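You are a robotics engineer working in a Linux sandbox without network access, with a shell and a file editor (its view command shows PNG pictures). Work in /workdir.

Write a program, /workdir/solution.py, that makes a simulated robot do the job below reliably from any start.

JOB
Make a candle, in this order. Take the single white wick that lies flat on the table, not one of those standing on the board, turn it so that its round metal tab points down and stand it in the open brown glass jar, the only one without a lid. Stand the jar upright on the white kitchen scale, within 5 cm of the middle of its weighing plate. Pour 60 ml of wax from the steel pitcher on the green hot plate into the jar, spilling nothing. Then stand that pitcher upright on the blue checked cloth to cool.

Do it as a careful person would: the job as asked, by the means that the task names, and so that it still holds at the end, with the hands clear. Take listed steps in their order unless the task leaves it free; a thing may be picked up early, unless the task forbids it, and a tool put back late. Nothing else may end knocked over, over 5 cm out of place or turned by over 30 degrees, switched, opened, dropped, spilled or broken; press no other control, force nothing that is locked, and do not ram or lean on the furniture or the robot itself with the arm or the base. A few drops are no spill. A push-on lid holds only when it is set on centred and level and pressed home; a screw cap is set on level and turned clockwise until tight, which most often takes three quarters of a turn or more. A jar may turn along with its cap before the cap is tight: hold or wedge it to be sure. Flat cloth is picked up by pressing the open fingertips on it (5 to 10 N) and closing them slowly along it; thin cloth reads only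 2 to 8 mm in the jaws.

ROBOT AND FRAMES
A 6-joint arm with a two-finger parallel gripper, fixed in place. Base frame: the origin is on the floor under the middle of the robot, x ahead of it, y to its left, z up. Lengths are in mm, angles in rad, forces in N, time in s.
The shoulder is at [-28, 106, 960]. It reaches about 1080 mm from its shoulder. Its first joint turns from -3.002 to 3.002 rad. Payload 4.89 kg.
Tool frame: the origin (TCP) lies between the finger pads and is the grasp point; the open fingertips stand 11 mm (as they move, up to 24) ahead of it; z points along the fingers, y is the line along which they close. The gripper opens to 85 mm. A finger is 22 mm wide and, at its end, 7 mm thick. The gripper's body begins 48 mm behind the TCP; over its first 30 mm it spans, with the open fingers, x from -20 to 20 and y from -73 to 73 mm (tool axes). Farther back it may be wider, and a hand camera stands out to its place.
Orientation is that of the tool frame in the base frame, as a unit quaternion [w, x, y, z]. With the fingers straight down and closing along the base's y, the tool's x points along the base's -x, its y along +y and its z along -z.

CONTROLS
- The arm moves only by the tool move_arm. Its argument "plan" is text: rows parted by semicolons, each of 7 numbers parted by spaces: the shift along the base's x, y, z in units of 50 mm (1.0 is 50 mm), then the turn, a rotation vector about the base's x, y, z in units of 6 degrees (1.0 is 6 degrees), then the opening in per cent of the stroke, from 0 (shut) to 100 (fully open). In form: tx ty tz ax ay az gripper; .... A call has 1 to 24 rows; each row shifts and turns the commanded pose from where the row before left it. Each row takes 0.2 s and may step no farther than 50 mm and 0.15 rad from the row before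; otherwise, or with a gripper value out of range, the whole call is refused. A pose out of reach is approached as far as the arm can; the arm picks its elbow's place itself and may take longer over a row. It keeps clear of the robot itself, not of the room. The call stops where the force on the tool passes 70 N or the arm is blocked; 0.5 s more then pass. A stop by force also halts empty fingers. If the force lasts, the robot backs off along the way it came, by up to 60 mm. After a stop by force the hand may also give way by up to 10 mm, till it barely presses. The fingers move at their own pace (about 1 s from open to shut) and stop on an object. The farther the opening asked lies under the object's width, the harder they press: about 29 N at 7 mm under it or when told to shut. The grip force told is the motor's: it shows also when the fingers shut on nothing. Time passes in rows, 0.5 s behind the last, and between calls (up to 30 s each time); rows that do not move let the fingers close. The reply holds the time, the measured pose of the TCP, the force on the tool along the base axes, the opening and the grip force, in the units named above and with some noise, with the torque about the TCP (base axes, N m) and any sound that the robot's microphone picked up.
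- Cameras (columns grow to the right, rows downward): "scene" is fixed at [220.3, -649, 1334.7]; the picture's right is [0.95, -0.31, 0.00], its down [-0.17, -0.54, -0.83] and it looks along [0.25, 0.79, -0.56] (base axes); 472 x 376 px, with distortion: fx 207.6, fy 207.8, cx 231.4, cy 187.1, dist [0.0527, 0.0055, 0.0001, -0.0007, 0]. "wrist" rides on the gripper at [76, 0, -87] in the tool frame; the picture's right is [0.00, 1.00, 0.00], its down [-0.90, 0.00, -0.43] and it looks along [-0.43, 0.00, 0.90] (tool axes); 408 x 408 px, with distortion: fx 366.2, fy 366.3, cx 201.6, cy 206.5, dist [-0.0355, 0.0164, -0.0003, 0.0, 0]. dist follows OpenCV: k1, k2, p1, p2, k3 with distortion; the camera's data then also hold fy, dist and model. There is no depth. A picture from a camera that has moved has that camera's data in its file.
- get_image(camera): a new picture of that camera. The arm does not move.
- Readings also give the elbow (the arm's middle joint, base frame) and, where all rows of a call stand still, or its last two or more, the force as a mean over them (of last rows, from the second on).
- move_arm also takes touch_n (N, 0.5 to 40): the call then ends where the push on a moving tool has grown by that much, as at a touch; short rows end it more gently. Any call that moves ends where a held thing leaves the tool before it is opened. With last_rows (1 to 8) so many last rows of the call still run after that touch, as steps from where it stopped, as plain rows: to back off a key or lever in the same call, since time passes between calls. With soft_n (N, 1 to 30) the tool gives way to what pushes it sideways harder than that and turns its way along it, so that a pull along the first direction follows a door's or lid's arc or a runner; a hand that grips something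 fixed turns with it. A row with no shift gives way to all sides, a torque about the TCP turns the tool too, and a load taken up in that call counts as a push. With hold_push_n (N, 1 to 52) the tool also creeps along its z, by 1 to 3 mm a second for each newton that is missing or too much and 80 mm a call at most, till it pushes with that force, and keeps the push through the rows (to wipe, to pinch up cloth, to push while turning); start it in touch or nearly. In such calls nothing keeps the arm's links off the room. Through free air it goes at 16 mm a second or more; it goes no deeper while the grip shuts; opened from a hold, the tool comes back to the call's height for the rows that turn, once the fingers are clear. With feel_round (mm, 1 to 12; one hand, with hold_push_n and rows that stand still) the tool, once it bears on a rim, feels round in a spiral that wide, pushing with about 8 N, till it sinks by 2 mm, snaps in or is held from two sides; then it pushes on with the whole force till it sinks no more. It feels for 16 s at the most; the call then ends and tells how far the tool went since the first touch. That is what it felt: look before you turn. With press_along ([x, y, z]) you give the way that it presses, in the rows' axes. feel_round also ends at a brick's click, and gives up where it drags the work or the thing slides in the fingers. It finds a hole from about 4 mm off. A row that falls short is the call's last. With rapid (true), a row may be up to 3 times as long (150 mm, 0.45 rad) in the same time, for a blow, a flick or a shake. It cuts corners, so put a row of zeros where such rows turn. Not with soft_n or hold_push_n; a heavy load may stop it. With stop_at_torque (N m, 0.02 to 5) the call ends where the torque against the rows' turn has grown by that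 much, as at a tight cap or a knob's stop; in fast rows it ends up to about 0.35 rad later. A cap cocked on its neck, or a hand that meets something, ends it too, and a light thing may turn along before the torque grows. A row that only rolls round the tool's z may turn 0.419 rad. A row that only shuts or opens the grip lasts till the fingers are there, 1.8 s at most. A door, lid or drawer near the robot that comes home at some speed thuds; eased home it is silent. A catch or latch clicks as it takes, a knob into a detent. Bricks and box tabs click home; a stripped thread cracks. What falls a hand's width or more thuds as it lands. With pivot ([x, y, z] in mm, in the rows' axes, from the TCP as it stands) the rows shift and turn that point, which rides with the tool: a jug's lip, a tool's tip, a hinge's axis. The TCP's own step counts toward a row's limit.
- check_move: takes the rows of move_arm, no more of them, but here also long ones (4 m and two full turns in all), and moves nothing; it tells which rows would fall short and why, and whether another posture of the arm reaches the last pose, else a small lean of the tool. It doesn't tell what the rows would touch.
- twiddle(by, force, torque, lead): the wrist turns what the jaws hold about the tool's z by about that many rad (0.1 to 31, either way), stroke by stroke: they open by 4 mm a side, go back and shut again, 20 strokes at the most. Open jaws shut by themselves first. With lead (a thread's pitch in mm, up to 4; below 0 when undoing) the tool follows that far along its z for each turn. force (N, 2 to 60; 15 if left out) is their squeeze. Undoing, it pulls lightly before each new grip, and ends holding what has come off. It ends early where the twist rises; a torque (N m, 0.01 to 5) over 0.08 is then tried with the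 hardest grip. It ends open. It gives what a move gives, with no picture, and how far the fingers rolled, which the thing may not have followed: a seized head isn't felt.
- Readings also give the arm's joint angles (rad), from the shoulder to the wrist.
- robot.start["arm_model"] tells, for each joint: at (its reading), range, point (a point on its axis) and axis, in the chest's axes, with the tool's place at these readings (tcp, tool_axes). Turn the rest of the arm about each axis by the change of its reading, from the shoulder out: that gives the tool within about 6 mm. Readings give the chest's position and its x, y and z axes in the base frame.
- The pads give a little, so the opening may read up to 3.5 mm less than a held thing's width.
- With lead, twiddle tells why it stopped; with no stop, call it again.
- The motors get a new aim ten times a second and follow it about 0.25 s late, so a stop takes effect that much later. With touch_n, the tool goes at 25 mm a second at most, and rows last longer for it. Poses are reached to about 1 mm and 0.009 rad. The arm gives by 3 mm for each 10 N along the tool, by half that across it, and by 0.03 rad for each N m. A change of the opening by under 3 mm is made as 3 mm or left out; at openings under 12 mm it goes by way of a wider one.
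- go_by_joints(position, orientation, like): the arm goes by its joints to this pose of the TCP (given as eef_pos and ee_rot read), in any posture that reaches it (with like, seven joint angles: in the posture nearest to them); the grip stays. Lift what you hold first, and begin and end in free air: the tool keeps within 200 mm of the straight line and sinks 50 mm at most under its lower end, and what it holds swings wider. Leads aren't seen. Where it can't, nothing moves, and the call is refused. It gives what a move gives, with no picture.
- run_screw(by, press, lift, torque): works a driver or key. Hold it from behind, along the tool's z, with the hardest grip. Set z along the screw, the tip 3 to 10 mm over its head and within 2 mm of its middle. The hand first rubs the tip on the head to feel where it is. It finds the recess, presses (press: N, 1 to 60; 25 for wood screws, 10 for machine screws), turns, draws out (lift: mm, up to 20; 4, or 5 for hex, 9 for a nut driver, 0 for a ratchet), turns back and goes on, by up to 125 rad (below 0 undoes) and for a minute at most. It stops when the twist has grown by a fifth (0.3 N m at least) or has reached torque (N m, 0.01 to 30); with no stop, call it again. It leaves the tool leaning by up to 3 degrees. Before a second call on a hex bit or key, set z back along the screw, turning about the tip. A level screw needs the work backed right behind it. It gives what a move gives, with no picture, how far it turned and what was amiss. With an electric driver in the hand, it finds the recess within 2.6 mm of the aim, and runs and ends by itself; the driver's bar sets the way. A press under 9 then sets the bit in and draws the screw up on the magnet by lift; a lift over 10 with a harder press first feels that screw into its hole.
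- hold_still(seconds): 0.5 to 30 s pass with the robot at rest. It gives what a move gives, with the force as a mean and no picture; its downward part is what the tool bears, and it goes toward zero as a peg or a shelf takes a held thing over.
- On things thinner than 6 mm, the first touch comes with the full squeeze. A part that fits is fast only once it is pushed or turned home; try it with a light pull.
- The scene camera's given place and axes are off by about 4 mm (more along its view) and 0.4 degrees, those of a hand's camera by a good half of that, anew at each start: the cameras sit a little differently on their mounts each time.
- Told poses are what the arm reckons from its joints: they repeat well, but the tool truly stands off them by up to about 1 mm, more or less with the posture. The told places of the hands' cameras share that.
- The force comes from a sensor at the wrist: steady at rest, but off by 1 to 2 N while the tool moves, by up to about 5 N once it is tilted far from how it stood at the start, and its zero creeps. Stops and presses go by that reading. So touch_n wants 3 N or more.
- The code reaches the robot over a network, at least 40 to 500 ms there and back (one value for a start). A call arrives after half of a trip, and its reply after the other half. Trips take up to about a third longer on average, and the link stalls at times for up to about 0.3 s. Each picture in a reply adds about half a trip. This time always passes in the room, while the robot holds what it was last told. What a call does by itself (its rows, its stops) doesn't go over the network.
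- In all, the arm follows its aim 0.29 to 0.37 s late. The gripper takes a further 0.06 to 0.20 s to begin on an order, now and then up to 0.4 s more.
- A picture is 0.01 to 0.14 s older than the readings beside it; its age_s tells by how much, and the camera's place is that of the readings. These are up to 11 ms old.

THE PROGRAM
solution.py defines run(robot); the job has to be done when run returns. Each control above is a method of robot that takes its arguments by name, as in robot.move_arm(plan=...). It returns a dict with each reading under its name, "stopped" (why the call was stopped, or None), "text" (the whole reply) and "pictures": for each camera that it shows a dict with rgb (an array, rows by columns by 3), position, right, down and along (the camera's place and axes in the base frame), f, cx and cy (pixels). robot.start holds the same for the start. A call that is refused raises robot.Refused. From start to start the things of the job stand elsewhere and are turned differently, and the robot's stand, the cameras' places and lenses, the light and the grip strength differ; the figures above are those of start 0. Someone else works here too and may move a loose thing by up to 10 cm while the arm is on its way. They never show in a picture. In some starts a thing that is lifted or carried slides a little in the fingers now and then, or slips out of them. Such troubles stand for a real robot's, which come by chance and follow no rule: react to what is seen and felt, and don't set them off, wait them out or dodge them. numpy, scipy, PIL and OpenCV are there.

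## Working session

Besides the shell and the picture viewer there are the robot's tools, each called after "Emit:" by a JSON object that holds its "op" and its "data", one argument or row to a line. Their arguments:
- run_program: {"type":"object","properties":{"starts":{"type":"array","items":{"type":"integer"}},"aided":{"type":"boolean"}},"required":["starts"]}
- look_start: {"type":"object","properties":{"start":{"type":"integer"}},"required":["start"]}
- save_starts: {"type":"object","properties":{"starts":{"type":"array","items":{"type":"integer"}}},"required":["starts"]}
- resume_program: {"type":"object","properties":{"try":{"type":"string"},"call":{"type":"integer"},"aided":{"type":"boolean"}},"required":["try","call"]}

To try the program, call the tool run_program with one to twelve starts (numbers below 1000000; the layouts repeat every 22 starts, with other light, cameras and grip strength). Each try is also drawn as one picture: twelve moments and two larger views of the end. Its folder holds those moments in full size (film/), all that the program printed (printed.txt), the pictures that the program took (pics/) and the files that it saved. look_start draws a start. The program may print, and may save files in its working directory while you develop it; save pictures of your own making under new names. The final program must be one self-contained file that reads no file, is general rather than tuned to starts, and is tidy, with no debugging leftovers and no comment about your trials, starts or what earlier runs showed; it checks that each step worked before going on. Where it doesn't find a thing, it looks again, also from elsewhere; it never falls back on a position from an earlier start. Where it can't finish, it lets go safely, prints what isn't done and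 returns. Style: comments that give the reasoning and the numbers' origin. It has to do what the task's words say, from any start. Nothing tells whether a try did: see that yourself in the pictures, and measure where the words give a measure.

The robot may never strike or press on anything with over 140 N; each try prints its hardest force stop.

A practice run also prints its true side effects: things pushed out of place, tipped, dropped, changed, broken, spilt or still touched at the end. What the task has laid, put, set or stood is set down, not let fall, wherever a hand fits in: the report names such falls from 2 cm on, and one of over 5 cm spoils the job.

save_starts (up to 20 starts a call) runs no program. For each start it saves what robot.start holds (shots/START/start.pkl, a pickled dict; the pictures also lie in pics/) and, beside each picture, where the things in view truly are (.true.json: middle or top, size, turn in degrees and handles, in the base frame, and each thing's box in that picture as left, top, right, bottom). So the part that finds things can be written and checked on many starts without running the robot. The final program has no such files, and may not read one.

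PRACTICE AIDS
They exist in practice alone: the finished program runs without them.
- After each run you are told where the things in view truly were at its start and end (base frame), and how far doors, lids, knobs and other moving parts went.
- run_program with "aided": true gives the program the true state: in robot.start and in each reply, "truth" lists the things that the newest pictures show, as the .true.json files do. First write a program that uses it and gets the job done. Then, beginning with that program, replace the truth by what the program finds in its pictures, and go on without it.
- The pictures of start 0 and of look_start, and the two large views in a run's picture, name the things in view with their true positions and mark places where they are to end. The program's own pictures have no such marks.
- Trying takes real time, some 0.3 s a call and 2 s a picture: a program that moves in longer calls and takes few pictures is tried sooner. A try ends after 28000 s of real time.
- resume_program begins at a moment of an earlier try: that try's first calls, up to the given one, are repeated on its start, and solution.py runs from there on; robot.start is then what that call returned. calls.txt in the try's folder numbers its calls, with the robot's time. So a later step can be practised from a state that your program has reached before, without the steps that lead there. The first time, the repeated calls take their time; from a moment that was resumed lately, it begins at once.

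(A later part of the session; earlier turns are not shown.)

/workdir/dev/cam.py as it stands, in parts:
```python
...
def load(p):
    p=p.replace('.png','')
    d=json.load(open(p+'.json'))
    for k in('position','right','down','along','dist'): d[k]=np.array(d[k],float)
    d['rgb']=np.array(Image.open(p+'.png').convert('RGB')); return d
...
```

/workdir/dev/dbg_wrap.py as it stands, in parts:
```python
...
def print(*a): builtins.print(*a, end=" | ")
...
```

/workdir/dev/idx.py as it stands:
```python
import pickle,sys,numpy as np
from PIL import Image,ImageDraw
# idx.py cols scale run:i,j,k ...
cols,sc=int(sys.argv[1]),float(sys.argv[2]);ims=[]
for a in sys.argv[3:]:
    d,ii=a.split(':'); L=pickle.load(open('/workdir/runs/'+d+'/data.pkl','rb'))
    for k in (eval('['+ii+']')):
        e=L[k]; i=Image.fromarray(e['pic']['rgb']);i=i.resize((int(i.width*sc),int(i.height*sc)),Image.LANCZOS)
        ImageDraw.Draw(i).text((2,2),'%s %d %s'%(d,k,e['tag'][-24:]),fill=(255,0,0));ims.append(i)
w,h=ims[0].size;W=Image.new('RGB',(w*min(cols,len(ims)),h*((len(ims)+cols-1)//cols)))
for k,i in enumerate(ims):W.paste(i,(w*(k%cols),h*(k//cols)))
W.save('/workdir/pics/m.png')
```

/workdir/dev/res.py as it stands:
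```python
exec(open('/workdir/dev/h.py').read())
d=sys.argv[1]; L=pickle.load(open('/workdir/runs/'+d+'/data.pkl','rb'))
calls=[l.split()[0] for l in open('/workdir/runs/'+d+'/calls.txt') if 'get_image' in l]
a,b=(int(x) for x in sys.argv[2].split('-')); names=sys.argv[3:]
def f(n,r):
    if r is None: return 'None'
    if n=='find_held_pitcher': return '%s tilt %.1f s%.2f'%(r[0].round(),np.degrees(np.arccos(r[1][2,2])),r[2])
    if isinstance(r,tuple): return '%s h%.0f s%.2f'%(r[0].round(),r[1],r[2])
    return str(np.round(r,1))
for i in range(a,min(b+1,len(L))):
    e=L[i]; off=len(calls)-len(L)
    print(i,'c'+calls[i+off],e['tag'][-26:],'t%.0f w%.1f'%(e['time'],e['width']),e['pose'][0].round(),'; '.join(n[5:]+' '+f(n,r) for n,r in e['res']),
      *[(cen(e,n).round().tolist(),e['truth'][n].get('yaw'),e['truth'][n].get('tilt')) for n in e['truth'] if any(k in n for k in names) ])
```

Emit:
{"op": "run_program", "data": {
  "starts": [3017,3021,3023,3024,3026,3028]
}}

```text
start 3017: the program ran to its end; ended at 450 s after 184 calls; force stops 0; side effects: none; picture: runs/055_start3017/film.png
truly, at the start (base frame, mm): waxed wick middle [495.0, 56.0, 745.0], turned -90.0 degrees; candle jar middle [610.0, 124.0, 783.0], turned 93.0 degrees; kitchen scale pan top [778.0, 440.0, 758.0], turned -90.0 degrees; pouring pitcher middle [1040.0, 39.0, 871.0], turned 36.0 degrees; cleaning cloth middle [700.0, -287.0, 741.0], its own corners [[565.0, -165.0, 741.0], [579.0, -421.0, 741.0], [834.0, -410.0, 741.0], [823.0, -151.0, 742.0]], 100% lying open; jar lid middle [500.0, 500.0, 747.0], turned -90.0 degrees
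truly, at the end (base frame, mm): candle jar middle [794.0, 441.0, 801.0], turned 164.0 degrees; kitchen scale pan top [778.0, 440.0, 758.0], turned -90.0 degrees; pouring pitcher middle [690.0, -304.0, 798.0], turned 55.0 degrees; cleaning cloth middle [700.0, -287.0, 741.0], its own corners [[565.0, -165.0, 741.0], [579.0, -421.0, 741.0], [834.0, -410.0, 741.0], [823.0, -151.0, 742.0]], 100% lying open; teaspoon middle [660.0, -70.0, 747.0], turned -80.0 degrees; petal bowl middle [770.0, -60.0, 768.0], turned -90.0 degrees; spray bottle trigger middle [993.0, -404.0, 965.0], turned to -0.0 degrees (shut 0.0, open 20.0)
truly, parts that move: heat dial turns from 0 (shut) to 150 (open) degrees: 0 at the start, 0 to 0 on the way, 0 at the end; kitchen scale tare button slides from 0 (shut) to 2 (open) mm: -0 at the start, -0 to -0 on the way, -0 at the end; spray bottle trigger turns from 0 (shut) to 20 (open) degrees: -0 at the start, -0 to -0 on the way, -0 at the end
grip 10.4/30N | 196>53.0/53.1 w10.1 -0.07 +0.15 | 196>57.1/57.1 w10.1 -0.04 -0.02 | 196>61.1/61.1 w10.1 -0.03 +0.00 | 231>62.6/62.7 w10.1 +0.21 -0.17 +0.08 | Poured 53 g of wax, which is 60 ml. | The candle is made. | pics 37 zoom 1.032 sink [0.0, 0.5, 0.0, 0.5, 1.0, 1.5, 1.5, 1.5] lean [2, 3] |

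start 3021: the program ran to its end; ended at 488 s after 202 calls; force stops 0; side effects: none; picture: runs/055_start3021/film.png
truly, at the start (base frame, mm): waxed wick middle [495.0, 56.0, 745.0], turned -90.0 degrees; candle jar middle [382.0, 376.0, 783.0], turned -137.0 degrees; kitchen scale pan top [778.0, 440.0, 758.0], turned -90.0 degrees; pouring pitcher middle [1029.0, 25.0, 871.0], turned -14.0 degrees; cleaning cloth middle [700.0, -287.0, 741.0], its own corners [[565.0, -165.0, 741.0], [579.0, -421.0, 741.0], [834.0, -410.0, 741.0], [823.0, -151.0, 742.0]], 100% lying open; soy wax block middle [725.0, 180.0, 751.0], turned -82.0 degrees; soy wax block middle [722.0, 238.0, 751.0], turned -93.0 degrees; soy wax block middle [728.0, 122.0, 751.0], turned -84.0 degrees
truly, at the end (base frame, mm): candle jar middle [791.0, 442.0, 801.0], turned 129.0 degrees; kitchen scale pan top [778.0, 440.0, 758.0], turned -90.0 degrees; pouring pitcher middle [687.0, -301.0, 798.0], turned 52.0 degrees; cleaning cloth middle [700.0, -287.0, 741.0], its own corners [[565.0, -165.0, 741.0], [579.0, -421.0, 741.0], [834.0, -410.0, 741.0], [823.0, -151.0, 742.0]], 100% lying open; teaspoon middle [660.0, -70.0, 747.0], turned -80.0 degrees; petal bowl middle [770.0, -60.0, 768.0], turned -90.0 degrees; spray bottle trigger middle [992.0, -405.0, 965.0], turned to -0.0 degrees (shut 0.0, open 20.0)
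truly, parts that move: heat dial turns from 0 (shut) to 150 (open) degrees: 0 at the start, 0 to 0 on the way, 0 at the end; kitchen scale tare button slides from 0 (shut) to 2 (open) mm: -0 at the start, -0 to -0 on the way, -0 at the end; spray bottle trigger turns from 0 (shut) to 20 (open) degrees: -0 at the start, -0 to -0 on the way, -0 at the end
grip 9.1/28N | 196>53.0/53.0 w8.8 +0.01 +0.04 | 196>57.0/56.9 w8.8 -0.02 -0.31 +0.32 +0.18 -0.12 | 196>60.9/60.8 w8.8 +0.20 -0.08 | 203>64.6/64.5 w8.8 +0.25 -0.11 | 239>65.3/65.3 w8.8 -0.17 +0.29 +0.29 -0.33 +0.05 | Poured 52 g of wax, which is 59 ml. | The candle is made. | pics 37 zoom 1.000 sink [-1.5, -1.0, -1.0, -2.0, -1.5, -1.5, -1.0] lean [3, 0] |

start 3023: the program ran to its end; ended at 412 s after 173 calls; force stops 0; side effects: none; picture: runs/055_start3023/film.png
truly, at the start (base frame, mm): waxed wick middle [495.0, 6.0, 745.0], turned -90.0 degrees; candle jar middle [492.0, 358.0, 783.0], turned 78.0 degrees; kitchen scale pan top [778.0, 390.0, 758.0], turned -90.0 degrees; pouring pitcher middle [1001.0, -12.0, 871.0], turned 71.0 degrees; cleaning cloth middle [700.0, -337.0, 741.0], its own corners [[565.0, -215.0, 741.0], [579.0, -471.0, 741.0], [834.0, -460.0, 741.0], [823.0, -201.0, 742.0]], 100% lying open; teaspoon middle [660.0, -120.0, 747.0], turned -80.0 degrees; petal bowl middle [770.0, -110.0, 768.0], turned -90.0 degrees
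truly, at the end (base frame, mm): pouring pitcher middle [684.0, -352.0, 798.0], turned 48.0 degrees; cleaning cloth middle [700.0, -337.0, 741.0], its own corners [[565.0, -215.0, 741.0], [579.0, -471.0, 741.0], [834.0, -460.0, 741.0], [823.0, -201.0, 742.0]], 100% lying open; teaspoon middle [660.0, -120.0, 747.0], turned -80.0 degrees; petal bowl middle [770.0, -110.0, 768.0], turned -90.0 degrees; spray bottle trigger middle [992.0, -455.0, 965.0], turned to -0.0 degrees (shut 0.0, open 20.0); spray bottle middle [980.0, -420.0, 875.0], turned 110.0 degrees; soy wax block middle [728.0, 72.0, 751.0], turned -84.0 degrees; soy wax block middle [778.0, 72.0, 751.0], turned -90.0 degrees
truly, parts that move: heat dial turns from 0 (shut) to 150 (open) degrees: 0 at the start, 0 to 0 on the way, 0 at the end; kitchen scale tare button slides from 0 (shut) to 2 (open) mm: -0 at the start, -0 to -0 on the way, -0 at the end; spray bottle trigger turns from 0 (shut) to 20 (open) degrees: -0 at the start, -0 to -0 on the way, -0 at the end
grip 10.5/23N | 196>53.0/53.1 w10.0 +0.04 +0.23 +0.23 -0.25 +0.10 | 196>57.1/57.1 w10.0 -0.21 +0.02 | 196>61.1/61.1 w10.0 -0.12 -0.05 | 234>62.3/62.4 w10.0 +0.30 +0.21 +0.14 | Poured 51 g of wax, which is 58 ml. | Trouble (stand the pitcher on the cloth): it found no way there; nothing moved | The candle is made. | pics 34 zoom 1.020 sink [-1.0, -1.0, 0.0, -0.5, 0.0] lean [3, 0] |

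start 3024: the program ran to its end; ended at 404 s after 170 calls; force stops 0; side effects: none; picture: runs/055_start3024/film.png
truly, at the start (base frame, mm): waxed wick middle [545.0, 56.0, 745.0], turned -90.0 degrees; candle jar middle [609.0, 393.0, 783.0], turned 88.0 degrees; kitchen scale pan top [828.0, 440.0, 758.0], turned -90.0 degrees; pouring pitcher middle [1050.0, 70.0, 871.0], turned 144.0 degrees; cleaning cloth middle [750.0, -287.0, 741.0], its own corners [[615.0, -165.0, 741.0], [629.0, -421.0, 741.0], [884.0, -410.0, 741.0], [873.0, -151.0, 742.0]], 100% lying open
truly, at the end (base frame, mm): candle jar middle [845.0, 443.0, 801.0], turned 95.0 degrees; kitchen scale pan top [828.0, 440.0, 758.0], turned -90.0 degrees; pouring pitcher middle [734.0, -301.0, 798.0], turned 54.0 degrees; cleaning cloth middle [750.0, -287.0, 741.0], its own corners [[615.0, -165.0, 741.0], [629.0, -421.0, 741.0], [884.0, -410.0, 741.0], [873.0, -151.0, 742.0]], 100% lying open; teaspoon middle [710.0, -70.0, 747.0], turned -80.0 degrees; petal bowl middle [820.0, -60.0, 768.0], turned -90.0 degrees; spray bottle trigger middle [1042.0, -405.0, 965.0], turned to -0.0 degrees (shut 0.0, open 20.0)
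truly, parts that move: kitchen scale tare button slides from 0 (shut) to 2 (open) mm: -0 at the start, -0 to -0 on the way, -0 at the end; spray bottle trigger turns from 0 (shut) to 20 (open) degrees: -0 at the start, -0 to -0 on the way, -0 at the end; heat dial turns from 0 (shut) to 150 (open) degrees: 0 at the start, 0 to 0 on the way, 0 at the end
grip 10.8/27N | 196>53.0/53.1 w10.4 +0.31 -0.39 +0.06 | 196>57.1/57.1 w10.4 +0.31 +0.07 | 201>61.1/61.0 w10.4 +0.44 -0.09 | 240>61.8/61.9 w10.4 -0.20 +0.12 | Poured 53 g of wax, which is 60 ml. | The candle is made. | pics 35 zoom 1.015 sink [-5.5, -5.0, -5.0, -4.5] lean [0, 3] |

start 3026: the program ran to its end; ended at 554 s after 215 calls; force stops 0; side effects: none; picture: runs/055_start3026/film.png
truly, at the start (base frame, mm): waxed wick middle [495.0, 56.0, 745.0], turned -90.0 degrees; candle jar middle [526.0, 174.0, 783.0], turned 62.0 degrees; kitchen scale pan top [778.0, 440.0, 758.0], turned -90.0 degrees; pouring pitcher middle [1027.0, 87.0, 871.0], turned 148.0 degrees; cleaning cloth middle [700.0, -287.0, 741.0], its own corners [[565.0, -165.0, 741.0], [579.0, -421.0, 741.0], [834.0, -410.0, 741.0], [823.0, -151.0, 742.0]], 100% lying open; soy wax block middle [728.0, 122.0, 751.0], turned -84.0 degrees; soy wax block middle [725.0, 180.0, 751.0], turned -82.0 degrees; teaspoon middle [660.0, -70.0, 747.0], turned -80.0 degrees; wax tray middle [750.0, 180.0, 749.0], turned -87.0 degrees; soy wax block middle [778.0, 122.0, 751.0], turned -90.0 degrees; soy wax block middle [722.0, 238.0, 751.0], turned -93.0 degrees; soy wax block middle [775.0, 180.0, 751.0], turned -88.0 degrees; petal bowl middle [770.0, -60.0, 768.0], turned -90.0 degrees; soy wax block middle [772.0,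 238.0, 751.0], turned -86.0 degrees; heat dial middle [894.0, 60.0, 771.0], turned to 0.0 degrees (shut 0.0, open 150.0)
truly, at the end (base frame, mm): candle jar middle [796.0, 439.0, 801.0], turned -8.0 degrees; kitchen scale pan top [778.0, 440.0, 758.0], turned -90.0 degrees; pouring pitcher middle [691.0, -302.0, 798.0], turned 50.0 degrees; cleaning cloth middle [700.0, -287.0, 741.0], its own corners [[565.0, -165.0, 741.0], [579.0, -421.0, 741.0], [834.0, -410.0, 741.0], [823.0, -151.0, 742.0]], 100% lying open; teaspoon middle [660.0, -70.0, 747.0], turned -80.0 degrees; petal bowl middle [770.0, -60.0, 768.0], turned -90.0 degrees; spray bottle trigger middle [992.0, -405.0, 965.0], turned to -0.0 degrees (shut 0.0, open 20.0)
truly, parts that move: heat dial turns from 0 (shut) to 150 (open) degrees: 0 at the start, 0 to 0 on the way, 0 at the end; kitchen scale tare button slides from 0 (shut) to 2 (open) mm: -0 at the start, -0 to -0 on the way, -0 at the end; spray bottle trigger turns from 0 (shut) to 20 (open) degrees: -0 at the start, -0 to -0 on the way, -0 at the end
grip 9.1/38N | 196>53.0/52.8 w8.7 -0.13 +0.20 +0.20 +0.22 -0.16 | 196>56.8/57.0 w8.7 -0.13 +0.13 | 196>61.0/61.1 w8.7 -0.19 +0.22 -0.15 +0.07 | 203>64.9/65.0 w8.7 -0.25 +0.27 +0.26 +0.03 | 238>65.9/65.8 w8.7 +0.01 -0.08 | 244>66.2/66.3 w8.7 -0.01 +0.13 | Poured 53 g of wax, which is 60 ml. | The candle is made. | pics 39 zoom 1.010 sink [-0.5, -0.5, 0.0, -0.5, -0.5, 0.0, 0.0, 0.0] lean [0, 3] |

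start 3028: the program ran to its end; ended at 771 s after 288 calls; force stops 0; side effects: none; picture: runs/055_start3028/film.png
truly, at the start (base frame, mm): waxed wick middle [445.0, 106.0, 745.0], turned -90.0 degrees; candle jar middle [432.0, 342.0, 783.0], turned -27.0 degrees; kitchen scale pan top [728.0, 490.0, 758.0], turned -90.0 degrees; pouring pitcher middle [992.0, 122.0, 871.0], turned 61.0 degrees; cleaning cloth middle [650.0, -237.0, 741.0], its own corners [[515.0, -115.0, 741.0], [529.0, -371.0, 741.0], [784.0, -360.0, 741.0], [773.0, -101.0, 742.0]], 100% lying open; teaspoon middle [610.0, -20.0, 747.0], turned -80.0 degrees; petal bowl middle [720.0, -10.0, 768.0], turned -90.0 degrees
truly, at the end (base frame, mm): waxed wick middle [740.0, 489.0, 823.0], turned -127.0 degrees; candle jar middle [744.0, 491.0, 801.0], turned -111.0 degrees; kitchen scale pan top [728.0, 490.0, 758.0], turned -90.0 degrees; pouring pitcher middle [643.0, -253.0, 798.0], turned 53.0 degrees; cleaning cloth middle [650.0, -237.0, 741.0], its own corners [[515.0, -115.0, 741.0], [529.0, -371.0, 741.0], [784.0, -360.0, 741.0], [773.0, -101.0, 742.0]], 100% lying open; teaspoon middle [610.0, -20.0, 747.0], turned -80.0 degrees; petal bowl middle [720.0, -10.0, 768.0], turned -90.0 degrees
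truly, parts that move: heat dial turns from 0 (shut) to 150 (open) degrees: 0 at the start, 0 to 0 on the way, 0 at the end; kitchen scale tare button slides from 0 (shut) to 2 (open) mm: -0 at the start, -0 to -0 on the way, -0 at the end; spray bottle trigger turns from 0 (shut) to 20 (open) degrees: -0 at the start, -0 to -0 on the way, -0 at the end
grip 9.3/36N | 196>53.0/53.0 w13.9 +0.19 -0.03 | 196>57.0/56.9 w13.6 -0.14 -0.02 | 196>60.9/60.7 w13.6 -0.01 -0.16 +0.30 +0.30 -0.20 | 214>63.6/63.6 w13.6 -0.01 +0.15 -0.03 | 237>64.6/64.6 w13.3 -0.23 -0.01 | 244>65.0/65.1 w13.3 -0.11 +0.11 | 245>65.4/65.4 w12.7 +0.29 -0.02 | 246>65.6/65.6 w12.4 +0.21 -0.03 | 246>65.8/65.7 w12.4 +0.27 -0.08 | 246>66.0/65.8 w12.4 -0.19 -0.13 | 246>66.1/66.0 w12.1 +0.20 -0.08 | 246>66.2/66.2 w12.1 +0.19 -0.03 | 246>66.4/66.6 w12.1 -0.03 +0.26 +0.08 | Poured 51 g of wax, which is 58 ml. | The candle is made. | pics 47 zoom 1.022 sink [1.0, 1.5, 1.0, 0.5, 3.5, 3.0] lean [2, 3] |
```

```bash
cd /workdir && tail -22 runs/055_start3023/calls.txt; python3 dev/res.py 055_start3023 29-40; python3 dev/res.py 055_start3024 31-40;  grep -c . runs/055_start3023/calls.txt; grep go_by runs/055_*/calls.txt
```

```text
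151 358.0 s move_arm
152 360.7 s hold_still
153 364.0 s move_arm
154 369.6 s move_arm
155 372.3 s move_arm
156 372.5 s get_image
157 375.5 s move_arm
158 381.3 s move_arm
159 383.6 s move_arm
160 389.2 s move_arm
161 392.5 s move_arm
162 394.1 s move_arm
163 395.2 s move_arm
164 397.2 s move_arm
165 398.5 s move_arm
166 400.7 s move_arm
167 402.2 s move_arm
168 408.8 s go_by_joints
169 409.8 s move_arm
170 410.0 s get_image
171 411.8 s move_arm
172 412.0 s get_image
29 c131 pour.weigh.look_past t284 w10.0 [416. 411. 924.] scale 196; jar [799. 398. 758.] h0 s0.93
30 c143 pour.weigh.look_past t327 w10.0 [416. 412. 922.] scale 234; jar [805. 398. 758.] h0 s0.93
31 c156 pour.weigh.look_past t372 w10.0 [416. 412. 922.] scale 247; jar [804. 398. 758.] h0 s0.93
32 c170 locate.locate.look t410 w85.2 [ 647. -247. 1138.] cloth [ 701. -333.  740.] h0 s0.54
33 c172 locate.locate.look t412 w85.2 [ 665. -276.  987.] pitcher [ 699. -332.  741.] h48 s0.69
31 c132 pour.weigh.look_past t284 w10.4 [465. 457. 923.] scale 201; jar [843. 450. 758.] h0 s0.92
32 c144 pour.weigh.look_past t326 w10.4 [466. 456. 922.] scale 240; jar [846. 450. 758.] h0 s0.92
33 c156 pour.weigh.look_past t368 w10.4 [466. 456. 922.] scale 249; jar [845. 450. 758.] h0 s0.93
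34 c170 locate.locate.look t404 w85.0 [ 687. -199. 1137.] cloth [ 754. -279.  740.] h0 s0.56; pitcher [ 747. -275.  741.] h54 s0.66
172
runs/055_start3017/calls.txt:111 217.8 s go_by_joints
runs/055_start3017/calls.txt:182 448.9 s go_by_joints
runs/055_start3021/calls.txt:112 213.3 s go_by_joints
runs/055_start3021/calls.txt:200 487.3 s go_by_joints
runs/055_start3023/calls.txt:93 172.3 s go_by_joints
runs/055_start3023/calls.txt:168 408.8 s go_by_joints
runs/055_start3024/calls.txt:97 181.0 s go_by_joints
runs/055_start3024/calls.txt:168 402.7 s go_by_joints
runs/055_start3026/calls.txt:112 222.5 s go_by_joints
runs/055_start3026/calls.txt:213 552.5 s go_by_joints
runs/055_start3028/calls.txt:103 175.9 s go_by_joints
runs/055_start3028/calls.txt:286 770.3 s go_by_joints
```

View /workdir/runs/055_start3023/film.png

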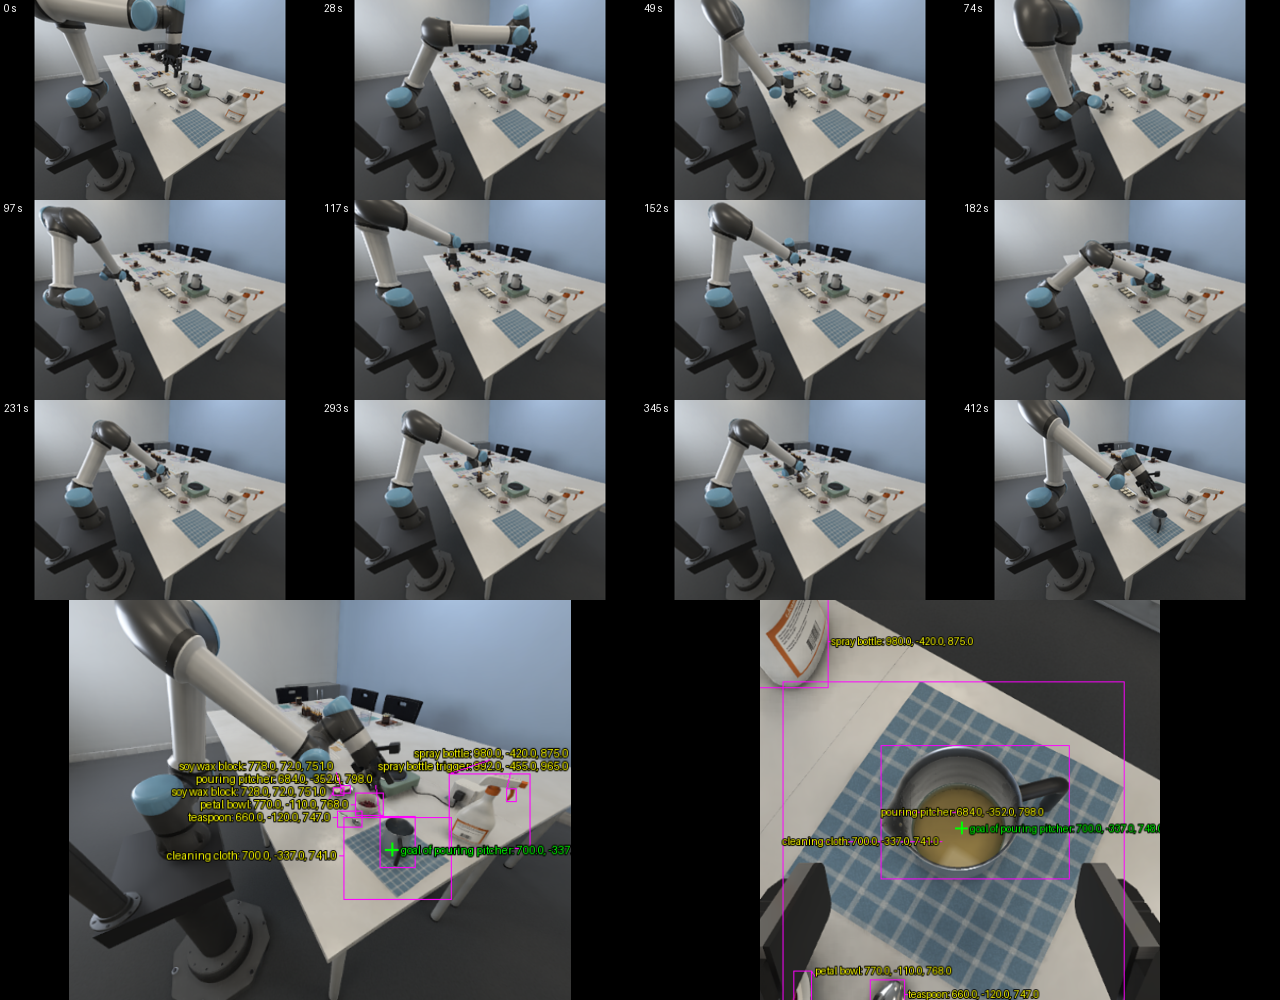

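```bash
cd /workdir && cat dev/p3_find.py dev/p5_scale.py dev/p6_misc.py
```

```text
# ---------------------------------------------------------------------------------------------
# Finding the things.  Their sizes are known; their places come from the pictures alone.
# Each finder gives a Sighting, or None.  With `near`, it only searches around that place.
# ---------------------------------------------------------------------------------------------

TABLE = 740.0                                 # height of the table top
PAN = TABLE + 18                              # the scale's weighing plate
PLATE = TABLE + 74                            # the hot plate's disc

JAR_RADIUS, JAR_HEIGHT = 35.5, 85.5
JAR_SHELL = np.vstack([ring(34, 0.5, 36), ring(JAR_RADIUS, 4, 36), ring(JAR_RADIUS, 68, 36),
                       ring(32.5, JAR_HEIGHT, 36)])
JAR_CORE = np.vstack([ring(28, z, 8) for z in (8, 40, 75)] + [ring(10, z, 3) for z in (8, 40, 75)])

WICK_LENGTH, TAB_RADIUS = 120.0, 9.5
WICK_FREE = 102.0                             # from the grip to the tab
WICK_GRIP = np.array([1.5 - PAD, 0.0, TIP - 1.7])     # the cord lies just above the pads' corner

BUTTON_TO_DISPLAY = 56.0                      # sideways, between their middles
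DISPLAY_TO_PAN = 104.0                        # from the display's middle to the plate's
EDGE_TO_PAN = 128.0                           # from the scale's front edge to the plate's middle

PITCHER_RADIUS, PITCHER_HEIGHT = 44.5, 115.0
LIP = np.array([55.0, 0.0, PITCHER_HEIGHT])   # pitcher's frame: x to the spout, z up from its base
TOE = np.array([44.0, 0.0, 0.0])              # the base's edge under the spout

CLOTH_SIDE = 260.0

Sighting = namedtuple("Sighting", "at heading score")


def search_area(view, z, near, reach):
    return view.aim(z) if near is None else (level(near, z), reach)


def best_of(sightings, least):
    best = max(sightings, key=lambda s: s.score, default=None)
    return best if best is not None and best.score >= least else None


def brownness(view):
    """Amber glass is dim and mildly red; petals are redder, and gold, wood and wax yellower."""
    return ((view.grey < 0.85) & (abs(view.redness - 0.3) < 0.25) & (view.yellowness > -0.01)
            & (view.yellowness < 1.4 * view.redness + 0.02)).astype(np.float32)


def fit_jar(view, foot):
    """Lay the jar's outline on the picture near a place; gives foot, apparent size and score."""
    uv = view.project(foot + JAR_SHELL).astype(np.float32)
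    hull = cv2.convexHull(uv, returnPoints=False)[:, 0]
    hull = np.r_[hull, hull[0]]
    run = np.r_[0, np.cumsum(np.linalg.norm(np.diff(uv[hull], axis=0), axis=1))]
    outline = np.column_stack([np.interp(np.linspace(0, run[-1], 72), run, c)
                               for c in JAR_SHELL[hull].T])

    def score(feet, size):
        """How much of the outline is darker inside than outside (0 to 1)."""
        uv = view.project(feet[:, None] + outline)
        middle = uv.mean(1, keepdims=True)
        change, seen = view.contrast(middle + size * (uv - middle))
        return (np.tanh(change / 0.35) * seen).sum(1) / np.maximum(seen.sum(1), 45)

    # Seen steeply, the glass is clear but for thin dark lines, so the search has to be dense.
    feet = grid(foot, 0, 21, 21, 1.5).reshape(-1, 3)
    scores = {size: score(feet, size) for size in (0.97, 1.0, 1.03)}
    size = max(scores, key=lambda size: scores[size].max())
    x, value = climb(lambda x: score(level(x, foot[2])[None], x[2])[0],
                     [*feet[scores[size].argmax(), :2], size], [0.8, 0.8, 0.01], 3)
    return level(x, foot[2]), x[2], value


def find_jar(view, near=None):
    """The foot of the upright brown jar; on the table, a brown mouth tells it from lidded ones."""
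    brown, floor = brownness(view) * view.free, TABLE if near is None else near[2]
    middle, reach = search_area(view, floor + 40, near, 130)
    feet = grid(level(middle, floor), 0, reach, reach, 7)
    filled = view.sample(brown, feet.reshape(-1, 1, 3) + JAR_CORE).mean(1)
    filled = blur(filled.reshape(feet.shape[:2]), 0.7)
    guesses = [feet[index] for index in peaks(filled, 3, 8) if filled[index] > 0.25]
    found = []
    for guess in guesses + ([] if near is None else [near]):
        foot, _, score = fit_jar(view, guess)
        mouth = foot + np.vstack([ring(r, JAR_HEIGHT, 12) for r in (8, 16, 24)])
        # On the scale the outline has to do, since wax turns the glass olive.
        if floor > TABLE or (view.sample(brown, mouth).mean() > 0.3
                             and view.sample(brown, foot + JAR_CORE).mean() > 0.15):
            found.append(Sighting(foot, 0.0, score))
    return best_of(found, 0.65 if near is None else 0.5)


def jar_sink(view, foot):
    """From close beside it: how far under a place the jar's bottom edge shows, or None."""
    facing, sinks = heading_of(view.at - foot), np.arange(-14, 16, 0.5)
    edge = foot + UP + [(JAR_RADIUS - 1) * way(facing + a) for a in range(60, -61, -5)]
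    shifts = [[aside * way(facing + 90) - sink * UP for aside in range(-5, 6)] for sink in sinks]
    change, seen = view.contrast(view.project(edge + np.array(shifts)[:, :, None]), 2.5)
    edges = (np.tanh(change / 0.35) * seen).mean(-1)
    scores = (edges[11:] + edges[:-11]).max(1) / 2        # the floor's top shows 5.5 mm higher
    return sinks[11 + scores.argmax()] if scores.max() > 0.37 else None


def cord_image(view):
    """Brightness, with weight on the cord's cream colour."""
    red, green, blue = cv2.split(view.colour)
    return red + green - blue


def cord_scores(view, image, middle, heading, reach, step):
    """For each place of a grid, how clearly a cord lies there along the heading."""
    points = grid(middle, heading, reach[0], reach[1], step)
    flat, seen = view.plan(image, points, step, 0.0)
    piece, flank = round(22 / step), round(3.5 / step)
    flat = cv2.blur(flat, (1, piece))
    left, right = np.roll(flat, flank, 1), np.roll(flat, -flank, 1)
    # A thin pale line with plain table on both sides, unlike the gleam on a pen or a tray.
    ridge = np.where(np.minimum(left, right) > 0.7, flat - np.maximum(left, right), -0.1)
    pieces = np.sort([np.roll(ridge, k * piece, 0) for k in range(-2, 3)], axis=0)
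    return points, pieces[:3].mean(0)


def find_wick(view, near=None):
    """The middle of a wick that lies flat, and the heading from its free end to its tab."""
    image = cord_image(view)
    middle, reach = search_area(view, TABLE + 5, near, 170)
    lines = []
    for heading in np.arange(0, 180, 2.5):
        points, scores = cord_scores(view, image, middle, heading, (reach, reach), 1.2)
        lines += [Sighting(points[i], heading, scores[i]) for i in peaks(scores, 2, 25)]
    found = []
    for _ in range(6):
        line = max(lines, key=lambda s: s.score)
        if line.score < 0.012:
            break
        found.append(examine_cord(view, image, line))
        lines = [s for s in lines if apart(s.at, line.at) > 15] or [line._replace(score=0)]
    return best_of(found, 0.015)


def examine_cord(view, image, line):
    """Settle a line's place, and see that it has a wick's length and a tab at one end."""
    def strip(shift, turn):
        points = grid(line.at + shift * way(line.heading + 90), line.heading + turn, 100, 12, 1.0)
        return points, *view.plan(image, points, 0.7, 1.0)

    def ridge(flat):
        return flat[:, 11:14].mean(1) - (flat[:, 8] + flat[:, 9] + flat[:, 15] + flat[:, 16]) / 4

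    (shift, turn), _ = climb(lambda x: ridge(strip(*x)[1])[55:146].mean(), [0, 0], [0.8, 1.0], 3)
    points, flat, seen = strip(shift, turn)
    cord = np.clip(ridge(flat), -0.02, 2 * line.score) - 0.4 * line.score
    # The tab stands on its edge across the cord: it and its shadow are darker than the table.
    wings = np.minimum(flat[:, 4:10].mean(1), 1.3) + np.minimum(flat[:, 15:21].mean(1), 1.3)
    dark = np.median(wings) - np.convolve(wings, np.ones(5) / 5, "same")
    half = round(WICK_LENGTH / 2)
    fits = [(cord[at - half + 3:at + half - 2].mean() + 0.05 * dark[at + end * (half - 2)], at, end)
            for at in range(half + 5, len(cord) - half - 5) for end in (1, -1)]
    _, at, end = max(fits)
    has_tab = dark[at + end * (half - 2)] > 0.2 and seen[at + end * half, 12]
    # Waxed cotton is a little yellower than the table, and only bare table lies beside it.
    tint = view.sample(view.yellowness, points[at - half + 15:at + half - 15])
    beside = tint[:, [3, 4, 20, 21]]
    is_cord = tint[:, 11:14].mean() - beside.mean() > 0.015 and np.abs(beside).mean() < 0.023
    return Sighting(points[at, 12], wrap(line.heading + turn + (0 if end > 0 else 180)),
                    line.score if has_tab and is_cord else 0.0)


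def find_held_wick(view, slant):
    """The held wick's slant from the tool's z towards its x, and its sideways offset at the tab.

    It can only turn in the plane between the jaws, and is sought around the slant that it had.
    Unlike the clutter behind it, the tab has a smooth face and the cord leading up to it.
    """
    p, rot = view.tool
    rim, face = (ring(share * TAB_RADIUS, WICK_FREE, 32) for share in (1, 0.65))
    cord = [np.linspace([0, side, WICK_FREE - 40], [0, side, WICK_FREE - 8], 32)
            for side in (-1.15, 1.15)]
    lines, weights = np.array([rim, face, *cord]), np.array([1, -0.6, 0.2, 0.2])

    def score(x):
        bent = lines + lines[..., 2:] / WICK_FREE * [0, x[1], 0]
        placed = p + (WICK_GRIP + bent @ spin([0, x[0], 0]).T) @ rot.T
        change, seen = view.contrast(view.project(placed))
        return weights @ (np.tanh(np.abs(change) / 0.15) * seen).mean(1) - 0.01 * abs(x[0] - slant)

    x = max(product(np.arange(slant - 25, slant + 15, 0.75), range(-17, 18)), key=score)
    x, value = climb(score, x, [0.4, 0.5], 2)
    return x if value > 0.6 else None


def wick_lean(view, jar):
    """By how many degrees at least the wick in the jar leans, or None if there is none in it."""
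    # Streaks in the glass are half as bright as the table, the cord nearly as bright.
    image = np.log(np.maximum(blur(cord_image(view), 0.7), 0.62))
    feet = grid(jar + 4 * UP, 0, 21, 21, 3.0).reshape(-1, 1, 3)
    lengths = np.linspace(25, WICK_LENGTH - 8, 24)[:, None]
    best, least_lean = 0.55, None
    for way_up in unit(grid(UP, 0, 0.6, 0.6, 0.04).reshape(-1, 3)):
        if np.linalg.norm(np.cross(way_up, unit(view.at - jar))) < 0.18:
            continue                                      # end on, any bright speck would pass
        line = feet + lengths * way_up
        uv = view.project(line)
        aside = 3.0 * view.scale(line) * normals(uv)
        flanks = np.maximum(view.read(image, uv + aside), view.read(image, uv - aside))
        lean = np.degrees(np.arccos(way_up[2]))
        score = np.tanh((view.read(image, uv) - flanks) / 0.1).mean(1).max() - 0.008 * lean
        if score > best:
            best, least_lean = score, lean
    return least_lean


def scale_face():
    """Points on the front of the scale, in its own frame, and how pale each of them is."""
    points = grid(np.array([-DISPLAY_TO_PAN, -15.0, 0.0]), 0, 17, 54, 1.0)
    x, y = points[..., 0] + DISPLAY_TO_PAN, points[..., 1]
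    to_button = np.hypot(x, y + BUTTON_TO_DISPLAY)
    pale = np.select([to_button < 3, to_button < 9, (abs(x) < 7) & (abs(y) < 14),
                      (abs(x) < 12) & (abs(y) < 30)], [0.7, 0.3, 0.6, 0.8], 1.0)
    return points.reshape(-1, 3), blur(pale, 1.0).ravel()


SCALE_FACE, SCALE_FACE_PALE = scale_face()


# The display's characters, in cells of 1.375 mm; a digit takes 11 mm.
FONT = """\
   ...  |   ..   |  ....  |  ...   |     .  | ...... |   ...  |....... |  ..... |   ...  | .::..:.|
 .+##+. | .:++.  | :+#++: | .++#+: |   .+#: |.+####+ | .:###+.|:+#####:| :++++: | .++#+: |.+#+++#:|
.+#::++.|.:+++:  |.++::++.|.++::++.|   :##+ |.#+.... | :#+:++.|..:.:++.|.##..+#.|.++::++.|:#:..+#:|
.++  :#.|...++.  |.:. .++.|.:.  :+:|  .++#: |.#:     |.++.  . |    .+: |.#+  :#.|.++. :#:|+#.  :#:|
.#:  :#:|  .:+.  |    .++.|    .++.| .++:#+ |.#+:::  |.++:::. |   .++. |.++..++.|.++  :#+|+#.  :#:|
:#:  :#:|  .:+.  |   .++: |  .:++: | :+..#: |:##++#+ |.+#++#+.|   :#:  | :#++#: |.++:.+#+|+#.  +#:|
:#:  :#:|  .:+.  |  .++:  |   :+++.|.+: .#: |.:. .+#.|.++. :#:|  .++.  | ++::++.| :+#++#+|:#+..+#:|
:#:  :#:|   :+.  | .++:   |     :#:|+#::+#+:|     :#:|.++. .++|  :#:   |:#:  :#:|  ...:+:|.+#+++#:|
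.++..++.|  .:+:  |.++:    |.::  :#:|:++++##+|.:.  :#:|.:+. :#:|  :#:   |:#:  :#:| ..  :+:| ....:#:|
 :#++#+ |.::+#+:.|:##+:::.|.+++:++.|    .#+ |:#+::#+.| .++++#.|  +#.   |.++::+#.|.:+++++.|.+: .+#.|
 .:++:. |.:+++++.|:++++++.| .++++: |    .+: | :+##+. |  .:++. |  :+.   | .++++. | .:++:. |.+++++: |
        |        |        |        |        |        |        |        |   .    |   .    |  ....  |
"""
FONT_STEP = 1.375 / 2
GLYPHS = [cv2.resize(np.float32([[-" .:+#".index(c) for c in row.split("|")[k]]
                                 for row in FONT.splitlines()]),
                     None, fx=2, fy=2, interpolation=cv2.INTER_CUBIC) for k in range(11)]


def display_of(scale):
    return scale.at - DISPLAY_TO_PAN * way(scale.heading)


def read_scale(view, scale):
    """The grams on the display, or None if they can't be made out."""
    points = grid(display_of(scale), scale.heading + 180, 24, 42, FONT_STEP)
    flat, _ = view.plan(view.grey, points, FONT_STEP, 1.0)
    maps = np.array([cv2.matchTemplate(flat, glyph, cv2.TM_CCOEFF_NORMED) for glyph in GLYPHS])
    digits = np.array([cv2.dilate(m, np.ones((3, 3))) for m in maps[:10]])
    # The unit "g" is the anchor: the last digit stands 17.5 mm left of it and 3.5 mm higher.
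    rise, space, pitch = 5, 26, 16
    pairs = maps[10, rise:, space:] + digits[:, :-rise, :-space].max(0)
    row, column = np.unravel_index(pairs.argmax(), pairs.shape)
    if pairs.max() < 1.5:
        return None
    ink = flat[row:row + 24, column:column + 16].std()
    text = ""
    while column >= 0 and flat[row + 2:row + 22, column + 8:column + 15].std() > 0.45 * ink:
        second, best = np.sort(digits[:, row, column])[-2:]
        if best < 0.7 or best - second < 0.02:
            return None
        text = str(digits[:, row, column].argmax()) + text
        column -= pitch
        if len(text) == 3:
            break
    return int(text) if text else None


def find_scale(view, near=None):
    """The middle of the weighing plate, and the heading to it from the display.

    White on white has no clear outline, so the scale is told by its display and black button.
    """
    button = np.array([-DISPLAY_TO_PAN, -BUTTON_TO_DISPLAY, 0.0])

    def score(x):
        points = level(x, PAN) + (SCALE_FACE - button) @ spin([0, 0, x[2]]).T
        seen = view.sees(points)
        if seen.mean() < 0.9:
            return 0.0
        return np.corrcoef(view.sample(view.grey, points[seen]) + 1e-6 * SCALE_FACE_PALE[seen],
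                           SCALE_FACE_PALE[seen])[0, 1]

    middle, reach = search_area(view, PAN, near, 240)
    places = grid(middle, 0, reach, reach, 2.0)
    flat, _ = view.plan(view.grey, places, 2.0, 0.0)
    offsets = ring(6.5, 0, 12)[:, :2].round().astype(int)                 # 13 mm, in cells
    spots = np.min([np.roll(flat, o, (0, 1)) for o in offsets], axis=0) - cv2.blur(flat, (7, 7))
    found = []
    for index in peaks(spots, 4, 5):
        x = max(([*places[index][:2], heading] for heading in range(-180, 180, 5)), key=score)
        x, value = climb(score, x, [1, 1, 2], 3)
        found.append(Sighting(level(x, PAN) - spin([0, 0, x[2]]) @ button, wrap(x[2]), value))
    return best_of([s for s in found if read_scale(view, s) is not None], 0.5)


def find_hot_plate(view, near=None):
    """The middle of the hot plate: a black disc of 76 mm radius in a green top."""
    green = (view.redness < -0.06) & (view.yellowness > -0.15 * view.redness) & (view.grey > 0.3)
    green = blur(green.astype(np.float32), 1.0)
    middle, reach = search_area(view, PLATE, near, 150)
    places = grid(middle, 0, reach, reach, 5.0)
    top = places.reshape(-1, 1, 3) + np.vstack([ring(r, -12) for r in (84, 92)])
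    disc = places.reshape(-1, 1, 3) + ring(70, 0)
    seen = view.sees(top)
    scores = ((view.sample(green, top) * seen).sum(1) / np.maximum(seen.sum(1), 36)
              - view.sample(green, disc).mean(1))
    return best_of([Sighting(places.reshape(-1, 3)[scores.argmax()], 0.0, scores.max())], 0.45)


def find_cloth(view, near=None):
    """The middle of the blue checked cloth, also when part of it is hidden."""
    blue = (view.redness < -0.05) & (view.yellowness < -0.12 * view.redness) & (view.grey > 0.45)
    middle, reach = search_area(view, TABLE, near, 150)
    step, found = 5.0, []
    side = round(CLOTH_SIDE / step)
    for heading in range(0, 90, 10):
        places = grid(middle, heading, reach + CLOTH_SIDE / 2, reach + CLOTH_SIDE / 2, step)
        flat, seen = view.plan(blue.astype(np.float32), places, step, 0.0)
        flat = cv2.morphologyEx(flat, cv2.MORPH_CLOSE, np.ones((3, 3)))    # over the pale stripes
        # Blue counts for a place, bare table against it, and what is hidden not at all.
        scores = cv2.blur(np.where(seen, 2 * flat - 1, 0), (side, side), borderType=0)
        index, = peaks(blur(scores, 1.5), 1, 0)
        found.append(Sighting(places[index], heading, scores[index]))
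    return best_of(found, 0.45 if near is None else 0.07)
```

```bash
cd /workdir && python3 - <<'E'
import pickle,glob,numpy as np,collections
S=collections.defaultdict(list)
for d in sorted(glob.glob('/workdir/runs/0[45][24589]_*')):
    if int(d.split('/')[-1][:3])<48: continue
    try: L=pickle.load(open(d+'/data.pkl','rb'))
    except Exception: continue
    sat=np.mean([ (e['pic']['rgb'].min(2)>=250).mean() for e in L[:4]])
    miss=[]
    for i,e in enumerate(L):
        for n,r in e['res']:
            if isinstance(r,tuple): S[n,e['tag'].split('.')[-2:][0] if 'look' in e['tag'].split('.')[-1] else e['tag'].split('.')[-1]].append(r[2])
        if 'survey' not in e['tag'] and e['res'] and e['res'][-1][1] is None: miss.append((i,e['tag'][-18:],e['res'][-1][0]))
    print(d[-13:],'sat %.2f'%sat,len(L),miss)
for k,v in S.items(): print(k,len(v),np.round(np.percentile(v,[0,10,50]),2))
E
```

```text
048_start1013 sat 0.00 34 [(21, 'cale.move_jar.sink', 'jar_sink')]
048_start1014 sat 0.00 39 []
048_start1020 sat 0.00 36 []
052_start2004 sat 0.01 39 []
052_start2013 sat 0.00 37 []
052_start2015 sat 0.00 40 [(13, 'locate.locate.look', 'wick_lean')]
052_start2030 sat 0.00 35 []
052_start2042 sat 0.00 36 []
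052_start2057 sat 0.00 37 [(10, 'and_wick.take_wick', 'find_held_wick')]
054_start2057 sat 0.00 37 []
054_start3014 sat 0.00 31 []
054_start3017 sat 0.00 36 []
054_start3018 sat 0.00 32 []
054_start3019 sat 0.00 39 []
055_start3017 sat 0.00 37 []
055_start3021 sat 0.00 37 []
055_start3023 sat 0.00 34 []
055_start3024 sat 0.00 35 []
055_start3026 sat 0.00 39 []
055_start3028 sat 0.00 47 []
('find_wick', 'survey') 20 [0.06 0.07 0.09]
('find_hot_plate', 'survey') 20 [0.55 0.6  0.68]
('find_pitcher', 'survey') 40 [0.54 0.71 0.76]
('find_cloth', 'survey') 20 [0.46 0.8  0.87]
('find_jar', 'survey') 20 [0.76 0.79 0.87]
('find_scale', 'survey') 20 [0.82 0.84 0.87]
('find_jar', 'locate') 82 [0.85 0.9  0.93]
('find_wick', 'locate') 36 [0.05 0.08 0.1 ]
('find_wick', 'turn_wick') 15 [0.05 0.06 0.09]
('find_wick', 'take_wick') 21 [0.07 0.08 0.12]
('find_jar', 'place_wick') 21 [0.72 0.73 0.76]
('find_scale', 'locate') 40 [0.78 0.78 0.82]
('find_jar', 'take_jar') 21 [0.7  0.72 0.77]
('find_cloth', 'locate') 39 [0.53 0.54 0.86]
('find_pitcher', 'locate') 59 [0.6  0.65 0.74]
('find_jar', 'weigh') 120 [0.84 0.89 0.92]
```

```bash
cd /workdir && ls runs | grep -E "start14$"; python3 - <<'E'
import pickle,glob,numpy as np
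from PIL import Image
r=[]
for d in glob.glob('/workdir/shots/*'):
    try: im=np.array(Image.open(glob.glob(d+'/pics/*wrist.png')[0]).convert('RGB'))
    except Exception as e: continue
    r.append(((im.min(2)>=250).mean().round(2),(im.max(2)>=254).mean().round(2),int(np.percentile(im.mean(2),75)),d.split('/')[-1]))
r.sort(reverse=True); print(len(r),r[:10])
E
for d in runs/*_start14; do echo $d; head -c 600 $d/printed.txt; ls $d/pics | wc -l; done
```

```text
019_start14
035_start14
100 [(np.float64(0.8), np.float64(0.77), 255, '14'), (np.float64(0.02), np.float64(0.41), 247, '2004'), (np.float64(0.01), np.float64(0.14), 230, '2048'), (np.float64(0.01), np.float64(0.03), 217, '2036'), (np.float64(0.01), np.float64(0.01), 213, '2059'), (np.float64(0.0), np.float64(0.51), 240, '31'), (np.float64(0.0), np.float64(0.05), 230, '2057'), (np.float64(0.0), np.float64(0.02), 219, '2027'), (np.float64(0.0), np.float64(0.01), 214, '2'), (np.float64(0.0), np.float64(0.0), 219, '23')]
runs/019_start14
turn wick 50 180
halted after cloth_down a pose was out of reach
106
runs/035_start14
Trouble (stand the wick in the jar): the wick could not be made out | Trouble (stand the wick in the jar): not found: wick | Trouble (stand the wick in the jar): not found: wick | Not done: stand the wick in the jar; stand the jar on the scale; pour 60 ml of wax; stand the pitcher on the cloth | pics 83 zoom 1.015 lean [] | 170
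```

```bash
cd /workdir && python3 - <<'E'
import pickle,numpy as np
L=pickle.load(open('/workdir/runs/019_start14/data.pkl','rb'))
for i,e in enumerate(L): print(i,e['tag'],e['pose'][0].round(),end=' | ')
L=pickle.load(open('/workdir/runs/035_start14/data.pkl','rb'))
print()
for i,e in enumerate(L[:16]): print(i,e['tag'][-18:],e['pose'][0].round(),[(n,None if r is None else np.round(r[2],2) if isinstance(r,tuple) else r) for n,r in e['res'] if r is not None or 'wick' in n])
E
python3 dev/idx.py 4 1.0 035_start14:0,1,2,3,6,7,8,9,10,11,12,13
```

```text
0 survey0 [ 605. -270. 1173.] | 1 survey1 [ 788.   19. 1160.] | 2 survey2 [ 662.  400. 1154.] | 3 survey3 [ 501.  340. 1099.] | 4 survey4 [ 511.   40. 1099.] | 5 jar_top [456. 362. 974.] | 6 wick_top [477. 106. 894.] | 7 wick_pre0 [445. 106. 804.] | 8 wick_top [476. 106. 894.] | 9 wick_pre [433.  57. 800.] | 10 wick_grip [433.  58. 765.] | 11 wick_held [433.  58. 825.] | 12 jar_wick_far [ 471.  296. 1000.] | 13 jar_wick_above [448. 323. 955.] | 14 wick_touch [448. 323. 853.] | 15 wick_stood [494. 268. 908.] | 16 jar_wick_top [446. 325. 976.] | 17 scale_top [681. 489. 978.] | 18 jar_pre [478. 288. 865.] | 19 jar_grip [432. 342. 796.] | 20 jar_held [432. 342. 830.] | 21 jar_over [678. 490. 830.] | 22 jar_down [734. 482. 814.] | 23 jar_left [667. 458. 884.] | 24 scale_jar [672. 490. 977.] | 25 pitcher_top [ 906.   89. 1060.] | 26 pinch_pre [976. 178. 977.] | 27 pinch_held [946. 154. 942.] | 28 pitcher_top [ 906.   88. 1060.] | 29 handle_pre [836.  24. 931.] | 30 handle_grip [890.  63. 909.] | 31 handle_held [938.  98. 976.] | 32 pour_near [680. 284. 960.] | 33 pour36 [698. 349. 926.] | 34 pour40 [699. 353. 932.] | 35 pour46 [701. 361. 942.] | 36 pour48 [702. 365. 944.] | 37 pour50 [703. 367. 948.] | 38 pour52 [703. 370. 951.]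 | 39 pour54 [705. 373. 955.] | 40 pour56 [706. 377. 958.] | 41 pour58 [706. 380. 961.] | 42 pour60 [708. 384. 964.] | 43 pour61 [708. 387. 966.] | 44 pour63 [708. 389. 969.] | 45 pour64 [710. 392. 970.] | 46 poured [698. 348. 927.] | 47 cloth_far [ 402. -177. 1057.] | 48 cloth_near [ 622. -240.  904.] | 49 cloth_touch [ 619. -240.  873.] | 50 cloth_down [ 580. -244.  836.] | 
0 locate.survey.look [ 621.  -29. 1099.] [('find_wick', None)]
1 locate.survey.look [ 645.  236. 1129.] [('find_wick', None)]
2 locate.survey.look [ 780.  326. 1169.] [('find_wick', None)]
3 locate.survey.look [ 950.  -70. 1163.] [('find_wick', None)]
4 locate.survey.look [ 785. -362. 1189.] [('find_wick', np.float32(0.03)), ('find_cloth', np.float32(0.62))]
5 locate.survey.look [ 526. -325. 1129.] []
6 locate.survey.look [ 810.   -8. 1129.] []
7 locate.survey.look [ 472.   73. 1009.] []
8 locate.survey.look [ 453.  354. 1079.] [('find_jar', np.float64(0.84))]
9 locate.locate.look [378. 291. 958.] [('find_jar', np.float64(0.77))]
10 d_wick.survey.look [ 693.  521. 1129.] [('read_scale', 0), ('find_scale', np.float64(0.68))]
11 d_wick.survey.look [ 980.  172. 1141.] [('find_hot_plate', np.float64(0.45)), ('find_pitcher', np.float64(0.68)), ('find_pitcher', np.float64(0.68))]
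12 locate.locate.look [ 631. -340.  895.] [('find_wick', None)]
13 locate.locate.look [ 630. -340. 1044.] [('find_wick', np.float32(0.05))]
14 locate.locate.look [ 557. -293.  895.] [('find_wick', None)]
15 locate.locate.look [ 557. -293. 1045.] [('find_wick', None)]
```

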